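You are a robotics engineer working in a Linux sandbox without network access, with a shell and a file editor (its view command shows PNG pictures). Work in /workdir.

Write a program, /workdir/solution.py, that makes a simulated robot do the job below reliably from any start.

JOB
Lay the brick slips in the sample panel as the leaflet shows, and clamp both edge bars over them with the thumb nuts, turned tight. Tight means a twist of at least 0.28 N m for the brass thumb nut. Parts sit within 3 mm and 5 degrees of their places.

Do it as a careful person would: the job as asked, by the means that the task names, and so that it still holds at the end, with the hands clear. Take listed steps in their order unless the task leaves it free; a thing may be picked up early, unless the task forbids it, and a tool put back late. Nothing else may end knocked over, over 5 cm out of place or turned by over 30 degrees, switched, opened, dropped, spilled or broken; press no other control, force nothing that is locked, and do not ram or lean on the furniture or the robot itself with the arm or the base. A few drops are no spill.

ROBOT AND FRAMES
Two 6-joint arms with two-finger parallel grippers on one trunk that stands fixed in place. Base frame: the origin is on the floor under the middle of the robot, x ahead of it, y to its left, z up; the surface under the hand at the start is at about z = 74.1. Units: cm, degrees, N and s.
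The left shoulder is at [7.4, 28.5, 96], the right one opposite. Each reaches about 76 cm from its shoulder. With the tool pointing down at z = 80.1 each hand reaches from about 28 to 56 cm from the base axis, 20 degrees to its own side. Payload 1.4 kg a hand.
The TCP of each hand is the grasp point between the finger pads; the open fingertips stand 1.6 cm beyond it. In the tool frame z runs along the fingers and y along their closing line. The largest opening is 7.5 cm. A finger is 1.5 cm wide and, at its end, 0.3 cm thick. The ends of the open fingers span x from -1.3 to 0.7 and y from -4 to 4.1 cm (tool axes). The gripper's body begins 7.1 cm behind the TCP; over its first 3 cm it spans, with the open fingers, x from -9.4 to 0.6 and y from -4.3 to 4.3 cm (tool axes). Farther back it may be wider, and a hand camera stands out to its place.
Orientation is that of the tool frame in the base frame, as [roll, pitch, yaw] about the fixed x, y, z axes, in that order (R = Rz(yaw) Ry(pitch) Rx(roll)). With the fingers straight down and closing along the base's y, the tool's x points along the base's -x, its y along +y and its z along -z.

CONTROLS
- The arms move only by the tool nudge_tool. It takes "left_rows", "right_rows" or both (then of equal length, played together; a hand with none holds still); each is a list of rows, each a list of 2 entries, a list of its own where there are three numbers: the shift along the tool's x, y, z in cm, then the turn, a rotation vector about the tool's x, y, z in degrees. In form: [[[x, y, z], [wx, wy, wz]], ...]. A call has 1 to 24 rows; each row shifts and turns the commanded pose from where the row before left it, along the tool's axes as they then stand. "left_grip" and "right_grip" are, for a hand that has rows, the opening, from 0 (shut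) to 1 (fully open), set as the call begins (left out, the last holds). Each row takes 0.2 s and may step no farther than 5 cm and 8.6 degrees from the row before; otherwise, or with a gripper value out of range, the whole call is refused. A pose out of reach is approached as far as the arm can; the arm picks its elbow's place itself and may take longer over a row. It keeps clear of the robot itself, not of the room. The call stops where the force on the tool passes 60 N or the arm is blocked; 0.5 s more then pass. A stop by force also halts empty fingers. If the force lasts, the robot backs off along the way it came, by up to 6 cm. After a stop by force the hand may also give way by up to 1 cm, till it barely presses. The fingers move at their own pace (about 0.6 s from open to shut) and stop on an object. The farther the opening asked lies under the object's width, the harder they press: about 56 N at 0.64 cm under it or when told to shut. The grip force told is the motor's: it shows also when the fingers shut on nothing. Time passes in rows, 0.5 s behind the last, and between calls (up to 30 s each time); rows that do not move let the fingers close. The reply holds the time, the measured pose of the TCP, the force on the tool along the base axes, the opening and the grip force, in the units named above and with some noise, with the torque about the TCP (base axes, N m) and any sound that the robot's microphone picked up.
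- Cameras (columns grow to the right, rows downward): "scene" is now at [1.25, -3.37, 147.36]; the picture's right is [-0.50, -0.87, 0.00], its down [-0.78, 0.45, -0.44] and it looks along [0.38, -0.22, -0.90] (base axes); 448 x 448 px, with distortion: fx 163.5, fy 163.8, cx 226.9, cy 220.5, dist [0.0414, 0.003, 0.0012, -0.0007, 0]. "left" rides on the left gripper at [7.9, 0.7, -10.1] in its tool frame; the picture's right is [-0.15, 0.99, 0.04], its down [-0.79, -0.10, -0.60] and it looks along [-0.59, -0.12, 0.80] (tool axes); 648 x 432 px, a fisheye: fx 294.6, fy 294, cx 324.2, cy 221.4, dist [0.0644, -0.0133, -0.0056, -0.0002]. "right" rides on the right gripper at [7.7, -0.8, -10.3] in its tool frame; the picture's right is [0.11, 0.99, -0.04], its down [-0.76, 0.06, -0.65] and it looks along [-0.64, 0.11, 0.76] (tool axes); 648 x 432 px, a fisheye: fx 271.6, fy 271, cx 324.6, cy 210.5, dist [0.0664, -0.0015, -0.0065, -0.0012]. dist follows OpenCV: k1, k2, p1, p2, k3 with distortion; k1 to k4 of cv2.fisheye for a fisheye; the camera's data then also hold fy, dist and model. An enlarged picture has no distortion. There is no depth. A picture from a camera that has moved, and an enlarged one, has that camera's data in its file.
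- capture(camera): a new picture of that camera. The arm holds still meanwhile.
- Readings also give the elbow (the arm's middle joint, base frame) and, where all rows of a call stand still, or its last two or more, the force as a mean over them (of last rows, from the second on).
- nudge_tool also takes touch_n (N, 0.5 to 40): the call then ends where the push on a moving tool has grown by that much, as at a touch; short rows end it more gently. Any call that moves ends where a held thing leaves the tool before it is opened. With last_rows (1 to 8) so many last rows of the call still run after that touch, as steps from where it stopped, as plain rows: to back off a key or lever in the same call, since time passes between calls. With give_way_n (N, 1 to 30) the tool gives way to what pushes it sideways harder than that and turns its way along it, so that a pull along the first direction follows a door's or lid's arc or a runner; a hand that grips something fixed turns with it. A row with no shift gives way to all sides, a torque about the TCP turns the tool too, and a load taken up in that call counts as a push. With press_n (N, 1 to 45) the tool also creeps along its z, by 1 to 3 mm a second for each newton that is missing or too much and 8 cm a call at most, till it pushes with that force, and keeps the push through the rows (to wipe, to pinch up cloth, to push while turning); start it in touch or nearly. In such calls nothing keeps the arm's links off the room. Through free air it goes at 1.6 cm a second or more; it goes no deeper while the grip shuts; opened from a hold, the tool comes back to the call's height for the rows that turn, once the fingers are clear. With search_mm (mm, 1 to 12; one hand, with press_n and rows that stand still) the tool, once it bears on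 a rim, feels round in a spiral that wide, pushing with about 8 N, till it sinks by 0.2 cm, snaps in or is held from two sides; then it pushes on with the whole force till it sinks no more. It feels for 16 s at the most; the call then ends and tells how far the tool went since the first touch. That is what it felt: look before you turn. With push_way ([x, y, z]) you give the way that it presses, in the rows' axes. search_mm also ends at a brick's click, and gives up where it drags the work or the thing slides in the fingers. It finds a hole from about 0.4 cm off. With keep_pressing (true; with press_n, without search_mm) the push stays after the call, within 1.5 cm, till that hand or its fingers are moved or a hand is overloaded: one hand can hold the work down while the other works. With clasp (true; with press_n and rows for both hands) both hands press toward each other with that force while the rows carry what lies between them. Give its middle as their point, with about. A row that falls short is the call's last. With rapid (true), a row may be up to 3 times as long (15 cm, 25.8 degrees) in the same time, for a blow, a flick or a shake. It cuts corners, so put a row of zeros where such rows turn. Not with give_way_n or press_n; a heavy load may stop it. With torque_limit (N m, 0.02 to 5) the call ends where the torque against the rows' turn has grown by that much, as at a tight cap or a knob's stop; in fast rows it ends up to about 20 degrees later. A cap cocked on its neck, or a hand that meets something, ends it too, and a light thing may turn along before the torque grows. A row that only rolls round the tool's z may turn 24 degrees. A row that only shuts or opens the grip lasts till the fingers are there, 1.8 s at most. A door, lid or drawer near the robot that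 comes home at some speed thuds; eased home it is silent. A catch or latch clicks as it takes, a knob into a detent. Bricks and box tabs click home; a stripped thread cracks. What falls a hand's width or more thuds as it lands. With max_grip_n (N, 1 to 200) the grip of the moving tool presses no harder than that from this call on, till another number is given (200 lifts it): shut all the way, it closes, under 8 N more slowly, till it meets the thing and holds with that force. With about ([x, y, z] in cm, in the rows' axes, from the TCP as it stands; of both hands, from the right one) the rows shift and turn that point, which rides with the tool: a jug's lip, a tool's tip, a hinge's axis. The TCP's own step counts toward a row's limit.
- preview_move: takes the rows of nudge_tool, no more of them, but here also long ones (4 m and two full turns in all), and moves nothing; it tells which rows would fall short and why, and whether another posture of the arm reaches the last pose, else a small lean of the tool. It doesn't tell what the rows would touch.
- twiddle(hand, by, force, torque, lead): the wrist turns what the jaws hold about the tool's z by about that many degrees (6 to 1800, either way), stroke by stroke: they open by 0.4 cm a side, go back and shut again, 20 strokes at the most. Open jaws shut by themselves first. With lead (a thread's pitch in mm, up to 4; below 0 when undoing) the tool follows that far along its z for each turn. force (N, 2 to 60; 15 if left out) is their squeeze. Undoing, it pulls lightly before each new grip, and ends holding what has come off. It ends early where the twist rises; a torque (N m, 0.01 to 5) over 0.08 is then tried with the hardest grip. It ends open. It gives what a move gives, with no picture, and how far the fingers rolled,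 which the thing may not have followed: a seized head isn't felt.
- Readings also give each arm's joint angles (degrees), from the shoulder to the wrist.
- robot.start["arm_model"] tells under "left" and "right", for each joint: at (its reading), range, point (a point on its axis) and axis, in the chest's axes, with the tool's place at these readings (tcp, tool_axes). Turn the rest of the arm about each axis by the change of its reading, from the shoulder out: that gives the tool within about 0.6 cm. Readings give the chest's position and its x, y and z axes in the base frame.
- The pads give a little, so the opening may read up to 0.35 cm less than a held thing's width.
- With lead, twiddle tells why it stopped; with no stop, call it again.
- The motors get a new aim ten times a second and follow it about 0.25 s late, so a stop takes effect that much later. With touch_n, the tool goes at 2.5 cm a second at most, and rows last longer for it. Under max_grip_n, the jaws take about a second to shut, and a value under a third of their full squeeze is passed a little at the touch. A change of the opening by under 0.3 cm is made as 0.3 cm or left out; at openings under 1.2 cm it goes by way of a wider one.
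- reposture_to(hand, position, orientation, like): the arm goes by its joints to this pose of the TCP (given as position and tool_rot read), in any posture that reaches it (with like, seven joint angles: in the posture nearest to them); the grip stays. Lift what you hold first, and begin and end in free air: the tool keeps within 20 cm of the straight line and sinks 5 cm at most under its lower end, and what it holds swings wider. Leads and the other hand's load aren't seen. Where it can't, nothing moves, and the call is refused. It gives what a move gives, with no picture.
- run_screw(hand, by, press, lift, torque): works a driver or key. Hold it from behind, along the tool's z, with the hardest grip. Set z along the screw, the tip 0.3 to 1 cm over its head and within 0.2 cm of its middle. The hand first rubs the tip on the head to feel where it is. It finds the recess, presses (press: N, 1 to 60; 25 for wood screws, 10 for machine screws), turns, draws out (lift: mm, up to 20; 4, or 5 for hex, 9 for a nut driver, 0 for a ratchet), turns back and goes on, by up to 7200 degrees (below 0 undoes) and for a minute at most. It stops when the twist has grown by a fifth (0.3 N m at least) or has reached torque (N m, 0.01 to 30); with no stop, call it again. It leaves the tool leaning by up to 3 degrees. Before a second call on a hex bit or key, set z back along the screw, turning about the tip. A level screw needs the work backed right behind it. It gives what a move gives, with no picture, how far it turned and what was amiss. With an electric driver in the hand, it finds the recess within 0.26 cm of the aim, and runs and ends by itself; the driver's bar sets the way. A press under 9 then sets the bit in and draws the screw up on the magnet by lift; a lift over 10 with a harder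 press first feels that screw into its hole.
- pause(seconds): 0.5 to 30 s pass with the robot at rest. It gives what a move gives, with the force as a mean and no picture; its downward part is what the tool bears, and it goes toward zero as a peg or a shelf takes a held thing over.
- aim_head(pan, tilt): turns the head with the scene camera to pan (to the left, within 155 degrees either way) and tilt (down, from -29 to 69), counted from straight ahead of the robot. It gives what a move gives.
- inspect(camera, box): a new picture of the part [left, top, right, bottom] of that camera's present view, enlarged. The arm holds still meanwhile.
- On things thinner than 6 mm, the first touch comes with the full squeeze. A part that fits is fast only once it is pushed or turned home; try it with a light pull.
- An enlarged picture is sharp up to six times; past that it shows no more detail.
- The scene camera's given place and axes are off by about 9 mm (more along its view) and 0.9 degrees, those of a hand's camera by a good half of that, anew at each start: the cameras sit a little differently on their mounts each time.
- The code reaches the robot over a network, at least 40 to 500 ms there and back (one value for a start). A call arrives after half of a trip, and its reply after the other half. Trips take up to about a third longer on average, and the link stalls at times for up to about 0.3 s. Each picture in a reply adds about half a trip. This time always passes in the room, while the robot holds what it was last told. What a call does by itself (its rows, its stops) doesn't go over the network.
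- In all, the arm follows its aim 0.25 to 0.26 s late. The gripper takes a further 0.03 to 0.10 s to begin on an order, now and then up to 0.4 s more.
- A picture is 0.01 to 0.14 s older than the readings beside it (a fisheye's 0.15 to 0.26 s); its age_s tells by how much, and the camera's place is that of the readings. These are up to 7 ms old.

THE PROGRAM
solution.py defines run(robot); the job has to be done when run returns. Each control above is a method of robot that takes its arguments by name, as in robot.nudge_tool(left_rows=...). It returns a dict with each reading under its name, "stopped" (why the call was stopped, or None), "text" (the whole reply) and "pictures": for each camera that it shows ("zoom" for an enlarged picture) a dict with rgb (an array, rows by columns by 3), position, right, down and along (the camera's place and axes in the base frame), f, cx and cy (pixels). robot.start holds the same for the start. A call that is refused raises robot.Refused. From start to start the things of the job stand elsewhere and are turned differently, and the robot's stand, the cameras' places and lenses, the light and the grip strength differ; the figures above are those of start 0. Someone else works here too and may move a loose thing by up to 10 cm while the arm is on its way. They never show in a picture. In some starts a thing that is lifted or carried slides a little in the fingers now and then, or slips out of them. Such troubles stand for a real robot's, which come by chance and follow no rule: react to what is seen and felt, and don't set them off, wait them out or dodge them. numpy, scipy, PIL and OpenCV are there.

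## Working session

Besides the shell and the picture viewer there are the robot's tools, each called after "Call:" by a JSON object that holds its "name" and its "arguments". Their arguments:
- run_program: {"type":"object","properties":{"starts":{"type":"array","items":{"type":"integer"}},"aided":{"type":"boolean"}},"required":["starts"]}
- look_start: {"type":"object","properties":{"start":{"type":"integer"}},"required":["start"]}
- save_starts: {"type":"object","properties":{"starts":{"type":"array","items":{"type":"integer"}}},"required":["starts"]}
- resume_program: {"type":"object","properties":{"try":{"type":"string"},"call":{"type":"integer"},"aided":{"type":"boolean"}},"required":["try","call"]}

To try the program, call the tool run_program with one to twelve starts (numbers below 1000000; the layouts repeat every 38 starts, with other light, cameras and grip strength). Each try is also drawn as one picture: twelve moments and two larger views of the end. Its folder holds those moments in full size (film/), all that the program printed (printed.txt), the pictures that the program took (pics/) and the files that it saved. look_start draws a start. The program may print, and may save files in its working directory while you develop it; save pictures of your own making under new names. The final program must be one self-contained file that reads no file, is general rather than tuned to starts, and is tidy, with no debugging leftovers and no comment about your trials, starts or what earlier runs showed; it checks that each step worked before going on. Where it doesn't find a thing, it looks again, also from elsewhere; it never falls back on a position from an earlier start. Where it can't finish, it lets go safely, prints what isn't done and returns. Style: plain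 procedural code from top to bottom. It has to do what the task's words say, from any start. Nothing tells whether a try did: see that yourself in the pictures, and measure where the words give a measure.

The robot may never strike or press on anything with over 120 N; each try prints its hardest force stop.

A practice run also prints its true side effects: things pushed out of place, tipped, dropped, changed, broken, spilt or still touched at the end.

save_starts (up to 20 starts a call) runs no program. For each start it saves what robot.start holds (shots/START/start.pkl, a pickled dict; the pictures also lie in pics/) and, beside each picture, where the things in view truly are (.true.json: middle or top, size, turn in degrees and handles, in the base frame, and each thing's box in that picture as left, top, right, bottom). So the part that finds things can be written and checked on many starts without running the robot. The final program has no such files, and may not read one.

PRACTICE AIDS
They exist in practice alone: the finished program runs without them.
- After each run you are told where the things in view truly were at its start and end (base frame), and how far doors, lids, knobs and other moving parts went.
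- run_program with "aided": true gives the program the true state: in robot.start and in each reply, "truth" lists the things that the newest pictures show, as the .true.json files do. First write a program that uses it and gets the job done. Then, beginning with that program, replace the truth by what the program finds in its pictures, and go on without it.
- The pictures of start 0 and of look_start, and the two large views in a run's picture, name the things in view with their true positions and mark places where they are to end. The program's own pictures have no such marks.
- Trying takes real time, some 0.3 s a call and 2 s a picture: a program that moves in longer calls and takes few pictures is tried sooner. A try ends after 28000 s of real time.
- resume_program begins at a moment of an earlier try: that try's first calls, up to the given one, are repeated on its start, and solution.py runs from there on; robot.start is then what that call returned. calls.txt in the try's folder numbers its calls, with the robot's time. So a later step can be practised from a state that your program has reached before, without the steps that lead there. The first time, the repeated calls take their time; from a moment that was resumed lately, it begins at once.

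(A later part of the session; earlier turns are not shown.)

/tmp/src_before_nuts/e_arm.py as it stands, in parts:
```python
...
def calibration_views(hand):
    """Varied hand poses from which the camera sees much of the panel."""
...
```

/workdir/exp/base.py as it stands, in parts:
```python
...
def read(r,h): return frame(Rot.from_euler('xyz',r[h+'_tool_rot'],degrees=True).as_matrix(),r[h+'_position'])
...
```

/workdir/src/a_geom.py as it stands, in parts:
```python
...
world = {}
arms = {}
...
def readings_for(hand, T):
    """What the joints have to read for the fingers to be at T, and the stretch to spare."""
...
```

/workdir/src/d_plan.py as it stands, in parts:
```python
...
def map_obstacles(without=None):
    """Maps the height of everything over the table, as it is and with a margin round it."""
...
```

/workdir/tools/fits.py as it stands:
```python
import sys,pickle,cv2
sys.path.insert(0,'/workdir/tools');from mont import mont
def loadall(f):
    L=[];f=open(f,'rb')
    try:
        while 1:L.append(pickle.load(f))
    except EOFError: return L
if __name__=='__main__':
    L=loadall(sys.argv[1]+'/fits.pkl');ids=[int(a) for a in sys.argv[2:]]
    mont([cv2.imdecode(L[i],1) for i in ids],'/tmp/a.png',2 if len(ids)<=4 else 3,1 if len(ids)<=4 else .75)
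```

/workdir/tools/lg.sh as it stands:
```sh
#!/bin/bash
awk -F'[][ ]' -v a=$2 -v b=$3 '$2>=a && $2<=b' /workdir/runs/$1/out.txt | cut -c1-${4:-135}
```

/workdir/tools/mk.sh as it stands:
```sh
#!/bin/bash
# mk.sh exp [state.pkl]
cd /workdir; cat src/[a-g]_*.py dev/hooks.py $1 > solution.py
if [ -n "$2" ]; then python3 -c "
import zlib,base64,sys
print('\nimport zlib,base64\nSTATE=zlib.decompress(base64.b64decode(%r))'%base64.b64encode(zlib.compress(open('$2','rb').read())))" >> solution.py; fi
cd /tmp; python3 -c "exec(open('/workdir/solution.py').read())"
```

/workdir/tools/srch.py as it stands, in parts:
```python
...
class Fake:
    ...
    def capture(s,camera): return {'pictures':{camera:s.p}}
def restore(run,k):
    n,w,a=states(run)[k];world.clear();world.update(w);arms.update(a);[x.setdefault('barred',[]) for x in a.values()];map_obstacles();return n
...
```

```bash
cd /workdir && cat > exp/t18.py <<'EOF'

def run(robot):
    print(robot.start['text'][:900])
    r=robot.capture(camera='scene')
    for d in ([0,0,0],[0,0,0]):
        r=robot.nudge_tool(left_rows=[[d,[0,0,0]]]);print(r['left_position'],r['left_tool_rot'],r['left_joint angles'],r['left_force'],r['left_wrist_torque'])
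    print(r['text'])
    for i in range(4):
        r=robot.nudge_tool(left_rows=[[[0,0,1],[0,0,0]]]);print(r['left_position'],r['left_tool_rot'],r['left_joint angles'],r['left_force'],r['left_wrist_torque'])
EOF
tools/mk.sh exp/t18.py; cat > /tmp/q.py <<'EOF'
exec(open('/workdir/tools/srch.py').read())
restore('049_start18',0)
arms['left']['errors']=arms['left']['errors']*0
world['panel'][:3,3]=[41,-19.03,74.1];world['table height']=74.1;map_obstacles()
for v in calibration_views('left'): print(v[:3,3],readings_for('left',v))
EOF
python3 /tmp/q.py
```

```text
[32.73 -3.24 92.7 ] (array([48.38, 47.33, 49.98, 82.69, 90.  , 28.38]), np.float64(2.5559540421488336))
[38.76 -2.79 85.7 ] (array([ 47.53,  60.57,  41.46,  77.96,  90.  , -27.47]), np.float64(1.5001822822523607))
[ 33.82 -15.64  84.6 ] (array([ 57.87,  58.76,  47.09,  56.21,  81.03, -25.71]), np.float64(2.166925746993641))
[38.23 -5.87 84.68] (array([39.76, 59.67, 47.84, 75.14, 80.36, 74.53]), np.float64(2.264840050951797))
[43.2  -8.03 84.49] (array([ 49.31,  51.65,  62.09,  45.64, 112.28,  45.21]), np.float64(4.520489087673873))
[31.49 -8.49 84.69] (array([ 62.59,  57.43,  50.74,  74.52,  94.21, -57.31]), np.float64(2.66368213085984))
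[37.   -4.03 82.7 ] (array([46.14, 61.06, 47.36, 71.59, 90.  , 16.14]), np.float64(2.2018910132349916))
```

Call:
{"name": "resume_program", "arguments": {"try": "049_start18", "call": 17}}

```text
start 18: the program ran to its end; ended at 51 s after 7 calls; force stops 0; side effects: none; picture: runs/050_start18/film.png
truly, at the start (base frame, cm): sample panel middle [41.4, -18.4, 76.8], turned -93.0 degrees; yellow brick slip middle [41.3, 18.5, 75.2], turned 9.0 degrees; yellow brick slip middle [30.6, -52.7, 75.2], turned 7.0 degrees; red brick slip middle [38.8, 31.8, 75.2], turned 158.0 degrees; red brick slip middle [43.4, -61.3, 75.2], turned 173.0 degrees; brown half slip middle [44.9, 10.0, 75.2], turned 172.0 degrees; brown half slip middle [57.0, 29.4, 75.2], turned -16.0 degrees; brown half slip middle [55.0, -49.6, 75.2], turned 18.0 degrees; brown half slip middle [64.3, -57.8, 75.2], turned 171.0 degrees; edge bar middle [25.4, 2.2, 74.9], turned 0.0 degrees; edge bar middle [25.1, -23.7, 74.9], turned -6.0 degrees; brass thumb nut middle [55.8, -21.9, 75.2], turned 169.0 degrees; brass thumb nut middle [57.0, -7.4, 75.2], turned -145.0 degrees; fence nut middle [47.2, 44.6, 75.2], turned -94.0 degrees; fence nut middle [47.4, 51.1, 75.2], turned -84.0 degrees; handle knob middle [60.7, 49.2, 77.1], turned -54.0 degrees
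truly, at the end (base frame, cm): sample panel middle [41.4, -18.4, 76.8], turned -93.0 degrees; yellow brick slip middle [41.3, 18.5, 75.2], turned 9.0 degrees; yellow brick slip middle [30.6, -52.7, 75.2], turned 7.0 degrees; red brick slip middle [38.8, 31.8, 75.2], turned 158.0 degrees; red brick slip middle [43.4, -61.3, 75.2], turned 173.0 degrees; brown half slip middle [44.9, 10.0, 75.2], turned 172.0 degrees; brown half slip middle [57.0, 29.4, 75.2], turned -16.0 degrees; brown half slip middle [55.0, -49.6, 75.2], turned 18.0 degrees; brown half slip middle [64.3, -57.8, 75.2], turned 171.0 degrees; edge bar middle [25.4, 2.2, 74.9], turned 0.0 degrees; edge bar middle [25.1, -23.7, 74.9], turned -6.0 degrees; brass thumb nut middle [55.8, -21.9, 75.2], turned 169.0 degrees; brass thumb nut middle [57.0, -7.4, 75.2], turned -145.0 degrees
t: 43.7
left_position: [33.73, -3.94, 92.06]
left_tool_rot: [-179.1, 2.0, 160.5]
left_force: [-6.1, 7.0, -4.9]
left_wrist_torque: [-0.71, -0.63, -0.04]
left_opening: 7.5
left_gripper_force: 0.1
left_joint angles: [48.1, 48.1, 0.0, 49.7, 80.0, 90.1, 28.5]
left_elbow: [20.5, 13.9, 113.59]
right_position: [1.56, -55.36, 97.53]
right_tool_rot: [179.9, -0.3, 80.0]
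right_force: [0.2, 2.2, -1.0]
right_wrist_torque: [-0.03, 0.03, 0.01]
right_opening: 7.5
right_gripper_force: 0.0
right_joint angles: [-100.0, 6.7, 0.0, 98.7, 75.0, 89.9, 0.0]
right_elbow: [5.1, -34.99, 122.2]
left joints allow a turn about the tool's z of: [0.0, -90.0]
chest position: [-0.02, 0.0, 96.01]
chest axes: [[1.0, 0.0, 0.0], [0.0, 1.0, 0.0], [0.0, 0.0, 1.0]]
head pan, tilt: [0.0, 60.0]
[33.73, -3.94, 92.07] [-179.1, 2.0, 160.5] [48.1, 48.1, 0.0, 49.7, 80.0, 90.1, 28.5] [-5.8, 5.9, -4.6] [-0.65, -0.61, -0.08]
[33.73, -3.94, 92.07] [-179.1, 2.0, 160.5] [48.1, 48.1, 0.0, 49.7, 80.0, 90.1, 28.5] [-7.2, 6.8, -4.8] [-0.7, -0.61, -0.02]
t: 46.3
left_position: [33.73, -3.94, 92.07]
left_tool_rot: [-179.1, 2.0, 160.5]
left_force: [-7.2, 6.8, -4.8]
left_mean force: [-6.36, 6.31, -4.67]
left_wrist_torque: [-0.7, -0.61, -0.02]
left_opening: 7.5
left_gripper_force: 0.1
left_joint angles: [48.1, 48.1, 0.0, 49.7, 80.0, 90.1, 28.5]
left_elbow: [20.5, 13.9, 113.59]
right_position: [1.56, -55.36, 97.53]
right_tool_rot: [179.9, -0.3, 80.0]
right_force: [-0.4, 1.6, -1.1]
right_mean force: [0.64, 2.17, -1.45]
right_wrist_torque: [-0.04, 0.02, 0.04]
right_opening: 7.5
right_gripper_force: 0.1
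right_joint angles: [-100.0, 6.7, 0.0, 98.7, 75.0, 89.9, 0.0]
right_elbow: [5.1, -34.99, 122.2]
left joints allow a turn about the tool's z of: [0.0, -90.0]
chest position: [-0.02, 0.0, 96.01]
chest axes: [[1.0, 0.0, 0.0], [0.0, 1.0, 0.0], [0.0, 0.0, 1.0]]
head pan, tilt: [0.0, 60.0]
[33.24, -3.41, 91.34] [-180.0, 0.3, 160.5] [48.1, 48.1, 0.0, 51.7, 79.9, 90.1, 28.6] [-0.5, -0.5, -0.6] [-0.49, -0.35, 0.03]
[32.4, -2.51, 90.25] [178.6, -2.4, 160.6] [48.1, 48.0, 0.0, 54.8, 79.9, 90.1, 28.7] [1.6, -2.3, -0.6] [-0.32, -0.22, 0.01]
[31.57, -1.68, 89.3] [177.3, -4.8, 160.7] [48.1, 48.0, 0.0, 57.7, 79.9, 90.0, 28.7] [2.4, -3.6, 0.6] [-0.07, -0.04, -0.01]
[31.34, -1.37, 88.46] [176.9, -5.6, 160.9] [48.1, 48.0, 0.0, 59.7, 78.7, 90.0, 28.8] [0.1, -1.6, 0.6] [0.01, 0.07, 0.01]
```

```bash
cd /workdir && grep CALIB runs/049_start18/out.txt; python3 -c "
import pickle
for s in (0,18,19):
  st=pickle.load(open(f'shots/{s}/start.pkl','rb'))
  for h in ('left','right'):
    m=st['arm_model'][h]
    print(s,h,[j['range'] for j in (m['joints'] if isinstance(m,dict) else m)])
"; cat runs/04[89]*/out.txt | grep "  travel" | sed 's/.*\] \[//; s/\]//' | awk '{print int($4)}' | sort -n | uniq -c | tail -15; grep -h CALIB runs/04[89]*/out.txt | awk 'NR%4>2 || NR%4==0' | cut -c1-140
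```

```text
[57 t148] CALIBRATED left 1.076 [-0.2  0.9 -1.6  7.   1.7 -1.1  1.   0.3  1.1  0.7 -0.7  0.9  0.2 -0.3  0.3  0.1  0.8 -0.1  0.3]
[77 t195] CALIBRATED right 1.076 [ 0.5  1.  -0.8 -0.   0.6 -0.8 -0.1 -0.   1.  -0.8 -0.9 -0.4 -0.2 -0.6  0.1  0.  -0.  -0.6 -0.2]
[88 t224] CALIBRATED left 1.061 [-0.3  1.  -0.7  6.5  1.7 -1.1  0.7  0.3  1.2  0.3 -0.7  1.6  0.1 -0.4  0.2  0.1  0.8 -0.1  0.3]
[88 t224] CALIBRATED right 1.061 [ 0.5  0.2  0.  -0.3  0.7 -0.8  0.1  0.2  0.9 -0.9 -0.4  0.4 -0.1 -0.7 -0.1  0.   0.  -0.6 -0.2]
     26 71
     48 72
     54 73
     33 74
     89 75
     26 76
     12 77
     35 78
     12 79
     15 80
      5 81
      4 82
      2 83
      3 84
      3 85
[53 t128] CALIBRATED left 0.967 [-0.3  0.6  0.5  1.3 -0.1 -1.8  0.2  0.2  0.4 -0.3  0.5 -0.2  0.5 -0.8  0.   0.1 -0.3 -0.  -0.1]
[53 t128] CALIBRATED right 0.967 [ 0.2  0.9 -0.4 -2.3 -0.7  0.4  0.   0.1  1.1 -1.9  0.3 -0.2  0.  -1.2 -0.   0.   0.1 -0.5 -0.1]
[62 t151] CALIBRATED left 1.081 [-0.8  0.2 -0.8  2.1 -0.2  3.4  0.3  0.2  0.9  0.6  1.3 -0.6  0.6 -0.9  0.   0.1 -0.2 -0.4 -0.1]
[62 t151] CALIBRATED right 1.081 [ 0.6  0.5  0.1  2.3 -0.7 -0.5  0.1  0.3  1.3  1.7  0.8 -0.4 -0.2 -0.9 -0.  -0.  -0.   0.3 -0.2]
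[63 t147] CALIBRATED left 0.939 [-0.2  0.6 -0.6  2.9 -0.9 -0.3  0.1 -0.2  0.7  0.4  0.3  0.5  1.1 -0.3  0.   0.  -0.4 -0.2 -0.1]
[63 t147] CALIBRATED right 0.939 [ 0.1 -0.2  0.5  0.7  0.2 -3.3  0.1  0.3  1.  -0.1  0.2  0.6  0.  -0.6 -0.1  0.   0.1 -0.1 -0.3]
[63 t152] CALIBRATED left 1.019 [ 0.  -0.2 -1.  -0.4  1.4  2.2  0.1  0.1  0.6 -0.5 -0.9 -1.3  0.5 -0.1  0.   0.  -0.1 -0.5  0.5]
[63 t152] CALIBRATED right 1.019 [-0.3 -0.2 -0.8 -4.5 -0.2 -2.   0.3  0.1  1.  -2.1 -0.7 -0.8 -0.  -0.1 -0.   0.   0.   0.4 -0. ]
[64 t154] CALIBRATED left 1.039 [-0.6  0.   0.1  0.2 -2.2 -3.3  0.1  0.3  1.1 -0.  -0.4  0.2  0.5 -0.8 -0.   0.1 -0.  -0.4  0.8]
[64 t154] CALIBRATED right 1.039 [ 0.2 -0.4  0.   1.5  0.6 -2.5  0.3  0.4  1.1  0.4 -0.2  0.1 -0.1 -0.7 -0.1  0.   0.1 -0.2 -0.4]
[62 t152] CALIBRATED left 1.032 [-0.3 -0.3 -0.5  1.1  0.4  0.9  0.3  0.3  1.1 -0.  -0.8  0.4  0.6 -0.5  0.   0.1  0.  -0.5  0.3]
[62 t152] CALIBRATED right 1.032 [ 0.3 -0.1  0.1  1.3 -1.6 -3.1  0.2  0.3  1.2  0.8 -1.   0.4 -0.3 -0.7  0.   0.  -0.  -0.4  0.3]
[52 t123] CALIBRATED left 1.060 [-0.5  0.9  0.2  0.6 -0.4  0.8  0.3  0.   0.2  1.  -1.5 -0.4  0.6 -0.5 -0.   0.1 -0.3  0.4 -0. ]
[52 t123] CALIBRATED right 1.060 [ 0.4  1.1  0.2  2.1  0.1 -1.3  0.1  0.2  1.1  1.8 -1.5 -1.2 -0.3 -1.7  0.   0.   0.  -0.5  0.3]
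[63 t150] CALIBRATED left 1.023 [-1.3 -0.  -0.  -0.6 -2.2  1.3  0.2  0.2  1.   0.  -0.1  0.   0.6 -0.8 -0.   0.   0.   0.3  0.3]
[63 t150] CALIBRATED right 1.023 [ 1.1 -0.1  0.2 -1.1  2.4  2.5  0.4  0.3  0.9  0.5  0.   0.1  0.1 -1.1 -0.1  0.   0.1  0.  -0.1]
[61 t136] CALIBRATED left 0.960 [ 0.1 -0.8  0.1  1.1  0.1 -1.   0.2  0.3  1.   0.3 -0.3  0.2  0.4 -0.5  0.   0.  -0.   0.1  0.5]
[61 t136] CALIBRATED right 0.960 [ 0.2 -0.1  0.2  4.1  1.8 -4.5  0.3  0.3  1.3  1.5  0.2  0.2 -0.1 -0.9  0.   0.  -0.1  0.2  0.1]
[62 t143] CALIBRATED left 0.970 [ 0.  -0.2 -0.5 -4.  -0.4  2.1  0.3  0.   0.  -3.2 -0.5  1.1  0.4  0.3 -0.  -0.  -0.1 -0.3 -0.1]
[62 t143] CALIBRATED right 0.970 [ 0.4  0.  -0.4  0.   1.4  0.6  0.4  0.2  0.9 -1.6 -0.6  0.5 -0.1 -0.5 -0.1  0.  -0.  -0.2 -0.3]
[88 t224] CALIBRATED left 1.061 [-0.3  1.  -0.7  6.5  1.7 -1.1  0.7  0.3  1.2  0.3 -0.7  1.6  0.1 -0.4  0.2  0.1  0.8 -0.1  0.3]
[88 t224] CALIBRATED right 1.061 [ 0.5  0.2  0.  -0.3  0.7 -0.8  0.1  0.2  0.9 -0.9 -0.4  0.4 -0.1 -0.7 -0.1  0.   0.  -0.6 -0.2]
[63 t143] CALIBRATED left 0.951 [-0.4 -0.1  0.3 -2.8 -2.8  2.7  0.1 -0.1  0.1 -1.5 -1.3 -0.5  0.2 -0.6  0.1 -0.  -0.   0.   0.7]
[63 t143] CALIBRATED right 0.951 [-0.4  0.7  0.   2.9 -2.3 -4.8  0.1  0.3  1.5  0.8 -2.2 -0.2 -0.3 -0.7  0.   0.   0.   0.   0.1]
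[64 t164] CALIBRATED left 0.926 [-0.9  0.2 -0.2  0.  -1.1  1.2  0.2  0.3  1.1 -0.3  0.2 -0.   0.6 -0.7  0.   0.   0.1  0.3 -0. ]
[64 t164] CALIBRATED right 0.926 [ 0.   0.4  0.   2.3 -1.9  0.4  0.3  0.3  1.3  1.3 -0.2 -0.2 -0.  -1.2 -0.1  0.   0.1 -0.4 -0.2]
[64 t148] CALIBRATED left 1.002 [-0.  -0.6  0.1  2.1 -1.1 -1.1  0.4  0.4  1.   0.7 -0.2  0.   0.4 -0.6  0.  -0.   0.1 -0.   0.3]
[64 t148] CALIBRATED right 1.002 [ 0.5 -0.1  0.2  1.6  2.1 -3.6  0.3  0.3  1.1  0.4 -0.   0.1 -0.2 -0.8 -0.   0.   0.1 -0.5 -0.1]
[64 t142] CALIBRATED left 1.019 [ 0.2  0.6 -0.2 -0.8  0.2 -1.8 -0.   0.2  1.   0.5  0.7 -0.6  0.5 -0.6  0.   0.   0.   0.4 -0.4]
[64 t142] CALIBRATED right 1.019 [ 0.6  0.3 -0.1 -3.3  2.4  1.6  0.2  0.1  0.6 -0.9  0.9 -0.6 -0.2 -0.6 -0.   0.  -0.  -0.2  0.1]
[63 t144] CALIBRATED left 1.054 [-1.3 -0.6 -0.3 -5.  -1.2 -1.1  0.3  0.   0.2 -3.5 -0.9  1.   0.6 -0.3 -0.  -0.  -0.  -0.  -0.1]
[63 t144] CALIBRATED right 1.054 [ 0.3  0.6  0.2  1.2  0.3  4.7  0.2  0.2  1.2 -0.2 -0.7  0.8 -0.  -1.3  0.  -0.  -0.1  0.4  0.1]
[53 t128] CALIBRATED left 1.018 [ 0.7  0.3  0.3  1.1  1.   0.   0.1  0.   0.   0.1 -0.4  1.5  0.5 -0.9  0.   0.  -0.3 -0.3  0.8]
[53 t128] CALIBRATED right 1.018 [-0.2  0.   0.2 -0.2  0.7 -1.1  0.   0.1  1.  -1.  -0.3  1.5  0.2 -0.6 -0.   0.  -0.   0.  -0.2]Traceback (most recent call last):
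  File "<string>", line 7, in <module>
    print(s,h,[j['range'] for j in (m['joints'] if isinstance(m,dict) else m)])
                                    ~^^^^^^^^^^
KeyError: 'joints'
```

```bash
cd /workdir && tools/lg.sh 049_start20 132 172 150 | cut -c1-150; echo; tools/lg.sh 049_start22 606 650 170
```

```text
[136 t293]   move [0.08 0.28 0.4  0.47 0.31 0.36] lead [-0.2  -0.03 -0.21] [-3.4, 5.0, -1.7]
[136 t293]   DRAWN [-0.05  0.05 -0.  ]
[137 t293]    fit#137 fit_panel 0.71 [-0.02 -0.02 -0.04 -0.14 -0.03  0.11]
[137 t293]    fit#138 fit_part 0.71 [-0.03 -0.07  0.   -0.    0.02  0.35]
[137 t293]    fit#139 fit_part 0.80 [-0.21 -0.13  0.   -0.01 -0.01  0.17]
[137 t293]    fit#140 fit_part 0.76 [ 0.33 -0.11 -0.   -0.    0.01  0.24]
[137 t293]    fit#141 fit_part 0.67 [ 0.04 -0.23  0.   -0.01 -0.   -0.39]
[137 t293]    fit#142 fit_part 0.68 [ 0.04  0.25 -0.01 -0.    0.02 -0.19]
[137 t293] SEATED left 0 23 [ 0.03  0.07  0.    0.   -0.02  0.35] true [ 0.13 -0.01  0.09  0.  ]
[139 t304]   travel left 2 [ 1.49 55.61 97.6 ] [-97.   8.  99.  74.  92.   1.]
[143 t304] SURVEY [0, 1] [ 37.47 -19.16  75.15] [('h', [23.8, 21.8]), ('h', [54.8, -50.3]), ('r', [28.7, 10.6]), ('h', [57.0, -60.5]), ('r', [55.1, -3
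[143 t304] ADVANCE red slip
[146 t322]   travel right 3 [26.   10.45 83.36] [58. 58. 53. 73. 83. 53.]
[147 t322]    fit#143 fit_part 0.63 [ 0.02  0.18 -0.06  0.    0.1   0.05]
[148 t324]   move [-0.11  0.14  0.1   0.23  0.09  0.23] lead [-0.07  0.07  0.1 ] [-0.7, -0.8, 1.5]
[149 t324]    fit#144 fit_part 0.77 [-0.02  0.07 -0.08 -0.01  0.17  0.02]
[150 t326]   move [-0.07  0.08 -0.05 -0.27  0.02  0.14] lead [-0.12  0.12  0.05] [1.7, 1.5, 0.8]
[152 t330]   move [ 0.22  0.31  1.42  1.43 -0.68 -0.09] lead [0.18 0.49 1.63] [4.8, 6.3, -5.8]
[153 t330]    fit#145 fit_part 0.69 [ 0.    0.    0.    0.    0.35 -0.  ]
[153 t330]    fit#146 fit_part 0.79 [ 0.    0.03  0.05 -0.01  0.8   0.09]
[153 t330] PICKED right red slip 6 vs plan [ 0.03  0.03  0.11 -0.28  0.54  0.14] open 5.24 5.28
[155 t339]   travel right 2 [ 31.48 -22.26  82.05] [ 32.  15. 127.  39.  99. -61.]
[156 t339]    fit#147 fit_part 0.67 [-0.    0.    0.    0.   -0.58 -0.01]
[156 t339]    fit#148 fit_part 0.66 [ 0.09  0.01  0.01 -0.01  0.28  0.05]
[156 t339]    fit#149 fit_panel 0.59 [ 0.03 -0.03  0.03  0.13 -0.12  0.25]
[157 t340]   move [ 0.1   0.17  0.01  0.19 -0.2   0.2 ] lead [0.16 0.04 0.03] [-1.4, -2.9, -1.8]
[157 t340]   settle True 1 [ 0.1   0.17 -0.43  0.19 -0.2   0.2 ]
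[158 t342]   move [-0.14  0.03 -0.13 -0.03  0.09  0.22] lead [ 0.05  0.06 -0.09] [0.3, 0.6, -1.0]
[159 t342]    fit#150 fit_part 0.57 [ 0.   -0.    0.    0.    0.23  0.01]
[159 t342]    fit#151 fit_part 0.61 [-0.02 -0.    0.09  0.02  0.78  0.03]
[159 t342]    fit#152 fit_part 0.59 [-0.01 -0.    0.09  0.02  0.81  0.05]
[159 t342]    fit#153 fit_panel 0.28 [ 0.01 -0.04 -0.03  0.2  -0.02 -0.15]
[159 t342]    fit#154 fit_panel 0.28 [ 0.01 -0.04 -0.03  0.2  -0.02 -0.15]
[159 t342] TROUBLE in line_up the panel is not where it was
[159 t342] TROUBLE in seat_load the panel is not where it was
[159 t342] TROUBLE in seat_one the panel is not where it was
[160 t345]   move [ 0.44  0.21  0.33  0.35 -0.5   0.02] lead [0.44 0.29 0.23] [0.1, -1.1, -5.3]
[161 t346]   move [-0.03 -0.04  0.07  0.01 -0.1  -0.02] lead [0.4  0.27 0.3 ] [0.2, -0.2, -4.5]
[162 t351]   travel right 1 [ 32.63 -49.67  81.23] [-36.  38.  94.  54.  93.  -6.]
[163 t351]    fit#155 fit_part 0.56 [ 0.01  0.    0.   -0.    3.27  0.01]
[163 t351]    fit#156 fit_part 0.73 [ 0.07  0.   -0.02  0.01  2.09 -0.13]
[164 t353]   move [-0.01 -0.08 -0.14 -0.13 -0.23 -0.14] lead [ 0.02 -0.06 -0.14] [2.4, -0.1, -1.2]
[165 t355]   move [ 0.15 -0.11 -0.2  -0.14 -0.44 -0.16] lead [ 0.19 -0.15 -0.34] [5.0, -3.2, 0.7]
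[167 t359]   move [ 0.15 -0.1   0.02 -0.21 -0.37 -0.1 ] lead [ 0.25 -0.42 -0.09] [-2.1, 1.8, -0.7]
[167 t359] SETDOWN right 6 [ 35. -51.]
[168 t364]   travel right 1 [  1.49 -55.61  97.6 ] [-102.    6.   97.   73.   93.   -2.]
[172 t364] SURVEY [0, 1] [ 37.47 -19.16  75.15] [('h', [23.8, 21.8]), ('h', [54.8, -50.3]), ('h', [57.0, -60.5]), ('r', [55.2, -33.2]), ('e', [21.5, -
[172 t364] ADVANCE red slip

[606 t980]   move [ 0.56 -0.25  0.87 -0.98 -1.65 -0.02] lead [ 0.38 -0.06  0.82] [-0.3, -0.1, -2.7]
[606 t980] SCREWED left 10 99
[606 t980] ADVANCE thumb nut
[608 t991]   travel left 2 [ 1.49 55.61 97.6 ] [-101.    7.   99.   77.   90.    1.]
[610 t998]   travel right 2 [ 67.3  -43.15  80.74] [-14.  70.  40.  35.  79. -13.]
[611 t998] NUTSEEN 0 [ 68.35 -42.69   0.5 ] -0.0 #339 0.86 0.46 0.41 [([47.2, 7.7, 78.0], 0), ([68.0, -43.7, 74.2], 0)]
[612 t1000]   move [-0.19  0.15 -0.24  0.05  0.87  0.43] lead [-0.21  0.15 -0.21] [1.9, -1.1, 0.8]
[613 t1000] NUTSEEN 0 [ 68.3  -42.84   0.39] -0.0 #340 0.80 0.00 0.00 [([47.2, 7.7, 78.0], 0), ([68.0, -43.7, 74.2], 0)]
[614 t1002]   move [-0.02 -0.14  0.05 -0.15 -0.09 -0.2 ] lead [-0.17  0.27 -0.18] [-14.2, 4.0, 2.0]
[616 t1006]   move [ 0.47 -0.12  0.73 -0.29 -1.1   0.06] lead [0.22 0.04 0.7 ] [1.5, 0.2, -3.1]
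[617 t1006]    fit#341 fit_part 0.66 [-0.   -0.   -0.   -0.02 -0.08  0.  ]
[617 t1006]    fit#342 fit_part 0.67 [-0.02 -0.02 -0.   -0.   -0.11  0.  ]
[617 t1006] PICKED right thumb nut 6 vs plan [-0.09 -0.    0.23  0.   -0.19 -0.55] open 2.46 2.650175438596491
[618 t1009]   travel right 1 [ 49.06 -45.01  78.52] [-24.  34. 112.  -1.  73. -20.]
[619 t1009]    fit#343 fit_part 0.75 [-0.   -0.   -0.   -0.01 -0.1   0.  ]
[620 t1011]   move [ 0.19 -0.12  0.09 -0.35 -0.28  0.05] lead [ 0.2  -0.13  0.07] [-0.6, 0.7, 1.7]
[621 t1012]   move [-0.4   0.26 -0.37  0.56  1.12 -0.1 ] lead [-0.21  0.14 -0.26] [-2.8, 1.9, 2.5]
[623 t1016]   move [ 0.11 -0.01  0.33 -0.01 -0.1   0.15] lead [-0.12  0.07  0.15] [0.7, 1.7, -2.3]
[623 t1016] SETDOWN right 6 [ 50. -45.]
[623 t1016] ADVANCE thumb nut
[624 t1021]   travel right 1 [ 50.  -45.   80.8] [-25.  51.  67.  64.  88.  94.]
[625 t1021] NUTSEEN 0 [ 50.78 -45.37   0.04] -0.0 #344 0.70 0.36 0.07 [([47.2, 7.7, 78.0], 0), ([50.3, -45.7, 74.2], 0)]
[626 t1023]   move [ 0.25 -0.16  0.16 -0.36 -0.14 -0.13] lead [ 0.25 -0.15  0.12] [-0.2, 0.4, 0.4]
[627 t1023] NUTSEEN 0 [ 50.88 -45.4    0.13] -0.0 #345 0.84 0.00 0.00 [([47.2, 7.7, 78.0], 0), ([50.3, -45.7, 74.2], 0)]
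[628 t1024]   move [ 0.14 -0.03  0.22 -0.36 -0.26  0.33] lead [ 0.32 -0.37  0.34] [-5.2, 2.4, 0.8]
[628 t1024]   settle True 1 [ 0.14 -0.03  0.46 -0.36 -0.26  0.33]
[629 t1026]   move [-0.18  0.1  -0.13  0.15  0.02 -0.  ] lead [ 0.13 -0.29  0.23] [-0.7, 0.4, 2.2]
[630 t1026]   move [-0.21  0.09 -0.    0.16  0.23 -0.24] lead [-0.06 -0.16  0.23] [2.9, -1.4, -0.9]
[631 t1028]   move [ 0.12 -0.08  0.31 -0.13 -0.27  0.07] lead [ 0.07 -0.2   0.53] [5.9, -2.0, -1.6]
[631 t1028]   settle True 2 [ 0.12 -0.08  0.03 -0.13 -0.27  0.07]
[633 t1031]   move [ 0.3  -0.13  0.33 -0.26 -0.64  0.32] lead [ 0.33 -0.4   0.87] [0.5, 0.0, -2.2]
[634 t1031]    fit#346 fit_part 0.69 [-0.   -0.    0.   -0.   -0.03  0.  ]
[634 t1031]    fit#347 fit_part 0.70 [-0.01  0.    0.01 -0.05  0.01  0.  ]
[634 t1031] PICKED right thumb nut 9 vs plan [-0.02 -0.03  0.21 -0.18 -0.17  0.09] open 2.46 2.650175438596491
[636 t1040]   travel right 2 [ 46.32 -34.86  82.06] [ -3.  39.  88.  57.  87. -84.]
[637 t1040]    fit#348 fit_part 0.49 [-0.    0.   -0.   -0.1  -0.22  0.  ]
[637 t1040]    fit#349 fit_part 0.64 [-0.03  0.04 -0.01 -0.02 -0.07  0.  ]
[637 t1040]    fit#350 fit_panel 0.15 [ 0.08  0.04  0.15  0.69 -0.52  0.9 ]
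[637 t1040]    fit#351 fit_panel 0.30 [-0.23  2.79  0.23  0.88 -0.85  4.32]
[637 t1040] TROUBLE in start_nut the panel is not where it was
[637 t1040] TROUBLE in screw_on the panel is not where it was
[637 t1040] TROUBLE in seat_one the panel is not where it was
[638 t1041]   move [ 0.05 -0.03  0.32 -0.03 -0.31 -0.31] lead [ 0.05 -0.03  0.31] [5.9, -0.3, -2.0]
[639 t1042]   move [ 0.11 -0.01  0.1  -0.02 -0.1   0.05] lead [ 0.16 -0.01  0.41] [-0.2, 0.3, -2.5]
[641 t1050]   travel right 2 [ 49.96 -41.99  78.6 ] [-22.  55.  64.  63.  88.  68.]
[642 t1050]    fit#352 fit_part 0.37 [ 0.    0.    0.   -0.05  0.14  0.  ]
[642 t1050]    fit#353 fit_part 0.39 [ 0.03  0.02 -0.01 -0.05  0.09 -0.  ]
[643 t1051]   move [ 0.27 -0.1   0.29 -0.23 -0.65 -0.34] lead [ 0.27 -0.11  0.24] [-3.9, 2.0, 0.7]
[644 t1052]   move [-0.25  0.12 -0.34  0.23  0.38  0.13] lead [ 0.02  0.01 -0.07] [-7.2, 2.0, 3.7]
[646 t1056]   move [ 0.28 -0.11  0.65 -0.28 -0.62 -0.19] lead [ 0.34 -0.08  0.63] [-0.1, 0.1, -2.0]
[646 t1056] SETDOWN right 7 [ 50. -42.]
[648 t1064]   travel right 2 [  1.49 -55.61  97.6 ] [-98.   8.  95.  80.  88.   0.]
```

```bash
cd /workdir && tools/lg.sh 049_start22 505 606 150 | grep -v "fit#" | awk 'NR<28 || /swing False/ || NR>80'; python3 tools/fits.py runs/049_start20 149 153
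```

```text
[506 t772]   move [ 0.51 -0.03 -0.04  0.04 -0.35 -0.18] lead [ 0.07 -0.02  0.13] [-4.3, 0.2, 0.0]
[507 t772] PICKED left thumb nut 6 vs plan [-0.19 -0.24  0.32 -0.34  0.05 -0.27] open 2.5 2.650175438596491
[509 t783]   travel left 2 [49.23  8.   81.94] [ 22.  50.  68.  62.  89. 110.]
[511 t784]   move [-0.    0.13 -0.08 -0.05  0.07 -0.33] lead [ 0.01  0.15 -0.08] [0.1, 0.9, 0.5]
[513 t786]   move [ 0.18  0.04  0.19  0.05 -0.19  0.37] lead [ 0.08 -0.01  0.11] [4.2, -1.5, 0.3]
[514 t786]   move [ 0.13 -0.    0.03 -0.04 -0.18  0.17] lead [ 0.22 -0.01  0.14] [-3.1, 0.2, -0.4]
[515 t788]   move [ 0.02  0.03  0.15 -0.04 -0.28 -0.43] lead [0.24 0.02 0.29] [-9.0, 3.4, 0.3]
[515 t788]   settle True 3 [ 0.02  0.03  0.3  -0.04 -0.28 -0.43]
[516 t788]   lined 6 [ 0.07 -0.03 -0.26 -0.18 -0.01  0.32] true [ 0.06 -0.1  -0.23  1.  ]
[517 t789]   move [-0.   -0.02 -0.14 -0.3   0.02  0.28] lead [0.24 0.   0.15] [-1.8, -0.1, 0.3]
[518 t790]   move [-0.31  0.1  -0.18  0.22  0.6  -0.02] lead [-0.08  0.1  -0.03] [1.0, -1.0, 0.5]
[519 t791]   move [-0.01 -0.01 -0.21  0.2  -0.09 -0.12] lead [-0.09  0.09 -0.23] [-8.4, 3.5, 1.4]
[520 t792]   move [-0.03 -0.04 -0.44  0.11  0.11 -0.2 ] lead [-0.01  0.26 -0.67] [3.4, 0.3, 4.4]
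[522 t800]   swing True 2 36 [0.04 0.05 0.01 0.07 0.33 0.62] Tz 0.04 2.46 [7.1, -4.4, 2.1]
[524 t803] STARTED left 10 17 180 36 true [-0.04 -0.11  0.77  0.  ]
[525 t806]   swing True 1 180 [-0.14 -0.35 -0.26  0.04  0.31  0.02] Tz -0.06 4.17 [8.3, -2.7, -1.6]
[526 t808]   swing True 1 177 [-0.14 -0.18 -0.34  0.08  0.2   0.32] Tz 0.08 2.54 [-9.4, 4.5, 0.3]
[527 t810]   swing True 1 36 [-0.09  0.25 -0.28  0.54  0.12  0.52] Tz 0.06 2.54 [11.8, -6.7, 0.0]
[528 t814]   swing True 1 180 [-0.18 -0.31 -0.22  0.03  0.21 -0.08] Tz -0.02 4.13 [3.0, -0.9, -1.2]
[529 t816]   swing True 1 177 [-0.13 -0.09 -0.3   0.06  0.    0.42] Tz 0.07 2.54 [-6.6, 2.4, -1.0]
[530 t819]   swing True 1 36 [-0.09  0.19 -0.29  0.54  0.12  0.52] Tz 0.09 2.54 [9.5, -4.4, 0.1]
[531 t823]   swing True 1 180 [-0.14 -0.23 -0.29  0.14  0.31 -0.08] Tz -0.02 4.13 [7.4, -3.1, -1.5]
[532 t825]   swing True 1 177 [-0.16 -0.13 -0.38  0.17  0.19  0.62] Tz 0.06 2.54 [-6.2, 3.1, -0.2]
[533 t828]   swing True 1 36 [-0.08  0.14 -0.39  0.49  0.21  0.32] Tz 0.06 2.54 [-5.5, 3.5, 0.0]
[534 t831]   swing True 1 180 [-0.18 -0.19 -0.28  0.03  0.11  0.02] Tz -0.05 4.13 [5.7, -2.0, -1.5]
[535 t833]   swing True 1 177 [-0.17 -0.03 -0.39  0.08  0.2   0.42] Tz 0.09 2.54 [-6.6, 2.6, 0.0]
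[536 t836]   swing True 1 36 [-0.03  0.08 -0.34  0.18  0.12  0.62] Tz 0.07 2.54 [9.2, -5.0, -0.6]
[583 t944]   swing True 1 36 [-0.78 -0.03 -0.43  1.02  1.53  0.46] Tz 0.07 2.5 [-13.7, 7.0, -0.8]
[584 t947]   swing True 1 180 [-1.09  0.18 -0.29  0.8   1.97 -0.25] Tz -0.09 4.02 [5.5, -1.4, -1.3]
[585 t948]   move [ 0.95 -0.38  0.12 -0.47 -1.38 -0.03] lead [ 1.55 -0.66  0.41] [-4.3, -0.1, 0.5]
[586 t949]   move [ 0.96 -0.31 -0.01 -0.37 -1.49 -0.11] lead [ 1.67 -0.71  0.4 ] [-4.5, 3.3, -0.7]
[587 t950]   move [ 0.98 -0.1   0.04  0.13 -1.21  0.  ] lead [ 1.58 -0.7   0.44] [3.3, 0.1, -0.5]
[587 t950]   settle False 3 [ 0.98 -0.1   0.45  0.13 -1.21  0.  ]
[588 t952]   swing True 1 177 [-1.5   0.33 -0.49  0.68  2.44 -0.22] Tz 0.04 2.54 [-8.2, 1.6, 0.5]
[589 t957]   swing True 1 36 [-1.36  0.13 -0.48  1.78  2.52  0.5 ] Tz 0.06 2.5 [6.9, -6.3, -0.1]
[590 t960]   swing True 1 180 [-0.8   1.1  -0.44  2.29  1.81 -0.11] Tz -0.04 4.13 [5.9, -0.7, -0.7]
[591 t961]   move [ 0.75 -0.48  0.08 -0.07 -1.4  -0.09] lead [ 1.44 -0.89  0.52] [-1.6, 0.2, -0.9]
[592 t962]   move [ 0.78 -0.25  0.39  0.03 -1.3  -0.1 ] lead [ 1.39 -0.84  0.91] [2.7, 0.2, -1.7]
[593 t963]   move [ 0.84 -0.14  0.2   0.13 -1.21  0.2 ] lead [ 1.44 -0.74  0.8 ] [-0.8, 0.7, 0.7]
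[593 t963]   settle False 3 [ 0.84 -0.14  0.59  0.13 -1.21  0.2 ]
[594 t965]   swing True 1 177 [-1.4   0.42 -0.6   0.94  2.82 -0.64] Tz 0.05 2.5 [-9.6, 2.7, -0.1]
[595 t967] STOP nudge_tool stopped in row 10 (left hand): the torque grew by the amount asked; the commanded pose is now the measured one
[595 t967]   swing False 1 36 [-1.44 -0.09 -0.58  2.54  0.65 95.81] Tz -0.14 2.5 [8.2, -2.5, 1.1]
[596 t969]   swing True 1 180 [-0.9   0.27 -0.58  0.76  2.16  1.15] Tz -0.11 4.1 [-3.0, 1.8, 0.0]
[597 t970]   move [ 0.84 -0.3   0.54 -0.79 -1.77  0.06] lead [ 1.44 -0.66  1.11] [-5.7, 2.8, -1.1]
[598 t971]   move [ 0.85 -0.21  0.5  -0.49 -1.78  0.11] lead [ 1.47 -0.77  1.1 ] [0.7, 0.3, -0.8]
[599 t972]   move [ 0.79 -0.22  0.46  0.03 -1.4  -0.12] lead [ 1.37 -0.86  1.07] [4.0, -1.8, -1.5]
[599 t972]   settle False 3 [ 0.79 -0.22  0.46  0.03 -1.4  -0.12]
[600 t974]   swing True 1 177 [-1.3   0.55 -0.57  1.55  3.06  1.86] Tz 0.32 2.57 [-3.2, -0.1, 1.8]
[601 t975]   swing True 1 175 [-1.3   0.56 -0.59  1.64  2.9   2.74] Tz 0.44 2.57 [-6.5, 1.0, 0.7]
[602 t975]   swing True 1 172 [-1.31  0.51 -0.6   1.58  2.86  3.07] Tz 0.41 2.57 [-9.5, 1.5, 0.5]
[603 t976]   swing True 1 170 [-1.32  0.47 -0.61  1.71  3.19  3.22] Tz 0.51 2.57 [-13.5, 2.7, 0.8]
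[604 t977]   swing True 1 168 [-1.34  0.45 -0.61  1.82  3.33  3.44] Tz 0.54 2.57 [-12.9, 3.2, 0.9]
[604 t977] TIGHTEN True 9 0.07 0.54
[606 t980]   move [ 0.56 -0.25  0.87 -0.98 -1.65 -0.02] lead [ 0.38 -0.06  0.82] [-0.3, -0.1, -2.7]
[606 t980] SCREWED left 10 99
[606 t980] ADVANCE thumb nut
```

View /tmp/a.png

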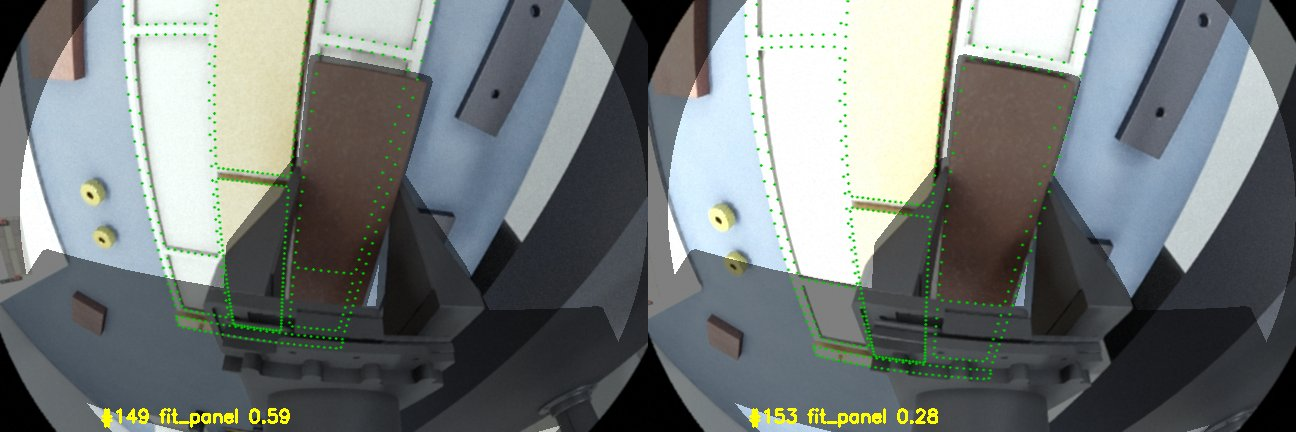

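```bash
cd /workdir && tools/lg.sh 049_start22 537 584 150 | grep -v "fit#"; tools/lg.sh 049_start22 650 655 200; grep SURVEY runs/049_start22/out.txt | cut -c1-90
```

```text
[537 t840]   swing True 1 180 [-0.17 -0.18 -0.31  0.04  0.51  0.02] Tz -0.02 4.13 [8.1, -2.9, -1.3]
[538 t842]   swing True 1 177 [-0.17 -0.1  -0.35  0.09  0.3   0.22] Tz 0.1 2.5 [-7.9, 2.7, 0.6]
[539 t845]   swing True 1 36 [-0.16  0.22 -0.38  0.54  0.48  0.53] Tz 0.1 2.5 [-10.1, 5.7, -0.2]
[540 t848]   swing True 1 180 [-0.72 -0.05 -0.41  0.38  1.49 -0.17] Tz -0.04 4.17 [8.8, -3.0, -1.9]
[541 t849]   move [ 0.58 -0.2   0.04 -0.37 -1.29 -0.03] lead [ 1.18 -0.26  0.44] [1.7, -1.2, 0.2]
[542 t850]   move [ 0.61 -0.1   0.07 -0.06 -1.   -0.2 ] lead [ 1.32 -0.15  0.51] [3.4, -0.1, -0.8]
[543 t851]   move [ 0.63  0.01  0.39 -0.05 -0.71 -0.  ] lead [ 1.22 -0.14  0.9 ] [1.7, 0.5, -2.7]
[543 t851]   settle False 3 [ 0.63  0.01  0.39 -0.05 -0.71 -0.  ]
[544 t852]   swing True 1 177 [-1.23  0.21 -0.49  1.03  2.71 -0.66] Tz 0.06 2.57 [-9.2, 3.7, 0.0]
[545 t855]   swing True 1 36 [-1.15  0.11 -0.48  1.94  2.28  0.69] Tz 0.07 2.54 [1.2, -2.3, -0.7]
[546 t859]   swing True 1 180 [-0.68  0.11 -0.52  0.97  1.27 -0.15] Tz -0.04 4.13 [9.5, -2.7, -2.3]
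[547 t860]   move [ 0.56 -0.14  0.22 -0.57 -1.28  0.16] lead [ 1.16 -0.36  0.73] [-4.7, 1.9, -1.7]
[548 t861]   move [ 0.58  0.    0.01  0.14 -0.82  0.15] lead [ 1.19 -0.33  0.61] [3.3, -1.4, -0.1]
[549 t862]   move [ 0.57 -0.02 -0.01  0.27 -0.41 -0.51] lead [ 1.23 -0.24  0.59] [3.6, -1.3, -1.0]
[549 t862]   settle False 3 [ 0.57 -0.02  0.21  0.27 -0.41 -0.51]
[550 t863]   swing True 1 177 [-1.18  0.31 -0.3   0.85  2.13 -0.05] Tz 0.07 2.5 [-7.6, 2.3, -0.1]
[551 t866]   swing True 1 36 [-1.04  0.02 -0.28  1.46  1.59  0.46] Tz 0.03 2.5 [9.7, -7.1, -0.2]
[552 t870]   swing True 1 180 [-0.61  0.14 -0.45  0.75  0.88  0.14] Tz -0.01 4.17 [7.6, -3.0, -1.3]
[553 t871]   move [ 0.52 -0.19  0.3  -0.47 -0.99  0.47] lead [ 1.09 -0.44  0.76] [-3.4, 1.5, -1.5]
[554 t872]   move [ 0.48 -0.08 -0.05 -0.05 -0.9  -0.25] lead [ 1.17 -0.35  0.55] [8.6, -3.4, -1.3]
[555 t873]   move [ 0.5   0.    0.04  0.15 -0.71 -0.1 ] lead [ 1.11 -0.31  0.59] [2.6, -1.3, -0.8]
[555 t873]   settle False 3 [ 0.5   0.    0.29  0.15 -0.71 -0.1 ]
[556 t874]   swing True 1 177 [-1.12  0.27 -0.41  0.77  2.24 -0.23] Tz 0.08 2.54 [-8.2, 2.0, -1.0]
[557 t880]   swing True 1 36 [-1.09  0.1  -0.38  1.43  1.81  0.47] Tz 0.08 2.54 [-1.7, -0.6, -1.6]
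[558 t883]   swing True 1 180 [-0.6   0.12 -0.53  1.06  1.06  0.05] Tz -0.09 4.13 [5.2, -2.4, -1.9]
[559 t884]   move [ 0.48 -0.11  0.33 -0.17 -0.9   0.38] lead [ 1.04 -0.34  0.86] [7.6, -3.7, -1.8]
[560 t885]   move [ 0.48 -0.14  0.03 -0.04 -0.51 -0.13] lead [ 1.16 -0.32  0.63] [3.5, -1.6, -0.1]
[561 t886]   move [ 0.49 -0.14  0.01 -0.04 -0.51 -0.2 ] lead [ 1.11 -0.41  0.61] [3.6, 0.1, 0.2]
[561 t886]   settle False 3 [ 0.49 -0.14  0.37 -0.04 -0.51 -0.2 ]
[562 t887]   swing True 1 177 [-1.09  0.35 -0.44  0.73  1.94  0.17] Tz 0.07 2.54 [-12.1, 4.3, 1.4]
[563 t893]   swing True 1 36 [-0.99  0.05 -0.43  1.15  1.86  0.47] Tz 0.05 2.54 [-13.2, 4.7, -3.7]
[564 t896]   swing True 1 180 [-0.51  0.08 -0.38  0.76  0.88 -0.16] Tz -0.05 4.13 [8.6, -2.6, -1.4]
[565 t897]   move [ 0.42 -0.14  0.05 -0.36 -0.89  0.17] lead [ 0.89 -0.32  0.42] [5.2, -1.7, -2.0]
[566 t898]   move [ 0.41 -0.13 -0.02 -0.03 -0.21 -0.05] lead [ 1.09 -0.29  0.4 ] [3.6, -1.0, 0.9]
[567 t899]   move [ 0.41 -0.13  0.01 -0.03 -0.21 -0.07] lead [ 1.02 -0.4   0.41] [4.0, -1.7, 0.2]
[567 t899]   settle False 3 [ 0.41 -0.13  0.41 -0.03 -0.21 -0.07]
[568 t901]   swing True 1 177 [-1.08  0.4  -0.51  0.94  1.92 -0.11] Tz 0.08 2.5 [-12.4, 4.7, -0.2]
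[569 t906]   swing True 1 36 [-0.88 -0.   -0.44  1.13  1.36  0.55] Tz 0.08 2.46 [9.6, -6.9, 0.7]
[570 t910]   swing True 1 180 [-0.49  0.1  -0.34  0.76  0.88 -0.06] Tz -0.06 4.17 [7.3, -1.8, -1.4]
[571 t911]   move [ 0.39 -0.24  0.08 -0.36 -0.79  0.07] lead [ 0.84 -0.44  0.41] [-2.6, 1.2, -0.1]
[572 t912]   move [ 0.4  -0.01  0.08  0.16 -0.32 -0.1 ] lead [ 1.1  -0.25  0.49] [3.0, -0.5, -1.4]
[573 t913]   move [ 0.38 -0.02  0.21  0.17 -0.12 -0.15] lead [ 0.96 -0.31  0.71] [5.9, -1.8, -1.7]
[573 t913]   settle True 3 [ 0.38 -0.02  0.21  0.17 -0.12 -0.15]
[574 t915]   swing True 1 177 [-0.98  0.28 -0.33  0.83  1.74 -0.58] Tz 0.03 2.54 [-8.1, 1.9, 0.4]
[575 t920]   swing True 1 36 [-0.91  0.14 -0.29  1.1   1.58  0.46] Tz 0.06 2.54 [6.2, -5.9, -1.0]
[576 t923]   swing True 1 180 [-0.46  0.12 -0.29  0.55  0.69  0.13] Tz -0.04 4.13 [9.4, -2.5, -1.5]
[577 t924]   move [ 0.37 -0.18  0.05 -0.17 -0.81  0.48] lead [ 0.79 -0.4   0.34] [-5.3, 1.9, 0.8]
[578 t925]   move [ 0.32 -0.2  -0.04 -0.24 -0.7  -0.31] lead [ 1.02 -0.4   0.3 ] [3.1, -0.5, -0.4]
[578 t925]   settle True 2 [ 0.32 -0.2   0.3  -0.24 -0.7  -0.31]
[579 t927]   swing True 1 177 [-0.94  0.41 -0.4   0.71  1.64 -0.02] Tz 0.08 2.5 [-0.6, -0.5, 0.1]
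[580 t932]   swing True 1 36 [-0.86  0.04 -0.45  1.    1.39  0.35] Tz 0.07 2.46 [-12.9, 5.4, 0.4]
[581 t936]   swing True 1 180 [-0.4   0.04 -0.25  0.25  0.5  -0.07] Tz -0.07 4.17 [7.9, -3.3, -1.3]
[582 t938]   swing True 1 177 [-1.05  0.27 -0.42  0.43  1.97  0.03] Tz 0.08 2.54 [-11.4, 3.8, 0.4]
[583 t944]   swing True 1 36 [-0.78 -0.03 -0.43  1.02  1.53  0.46] Tz 0.07 2.5 [-13.7, 7.0, -0.8]
[584 t947]   swing True 1 180 [-1.09  0.18 -0.29  0.8   1.97 -0.25] Tz -0.09 4.02 [5.5, -1.4, -1.3]
[652 t1064] SURVEY [0, 1, 2, 3, 4, 5, 6, 7, 8, 9, 10] [ 48.81 -13.3   72.84] [('t', [50.0, -42.0])] 
[652 t1064] ADVANCE thumb nut
[654 t1075]   travel right 2 [ 49.97 -41.96  80.8 ] [-22.  49.  73.  62.  87.  97.]
[655 t1075] NUTSEEN 0 [ 50.17 -42.26   0.06] -0.0 #354 0.67 0.35 0.17 [([47.2, 7.7, 78.0], 0), ([49.6, -42.7, 74.2], 0)]
[13 t16] SURVEY [] [ 47.05 -13.04  74.1 ] [('r', [36.0, -43.1]), ('h', [58.1, 31.0]), ('h'
[68 t142] SURVEY [] [ 47.81 -13.26  72.84] [('h', [59.1, 31.5]), ('h', [56.3, -43.3]), ('h
[168 t280] SURVEY [0, 1] [ 47.81 -13.26  72.84] [('h', [59.1, 31.5]), ('h', [63.7, -58.4])
[255 t395] SURVEY [0, 1, 2, 3] [ 47.81 -13.26  72.84] [('h', [59.1, 31.5]), ('h', [63.7, -
[420 t644] SURVEY [0, 1, 2, 3, 4, 5, 6, 7] [ 47.81 -13.26  72.84] [('t', [60.8, 23.8]), ('
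[498 t751] SURVEY [0, 1, 2, 3, 4, 5, 6, 7, 8, 9] [ 47.81 -13.26  72.84] [('t', [60.8, 23.8
[652 t1064] SURVEY [0, 1, 2, 3, 4, 5, 6, 7, 8, 9, 10] [ 48.81 -13.3   72.84] [('t', [50.0,
[749 t1268] SURVEY [0, 1, 2, 3, 4, 5, 6, 7, 8, 9, 10, 11] [ 48.81 -13.3   72.84] [] 
```

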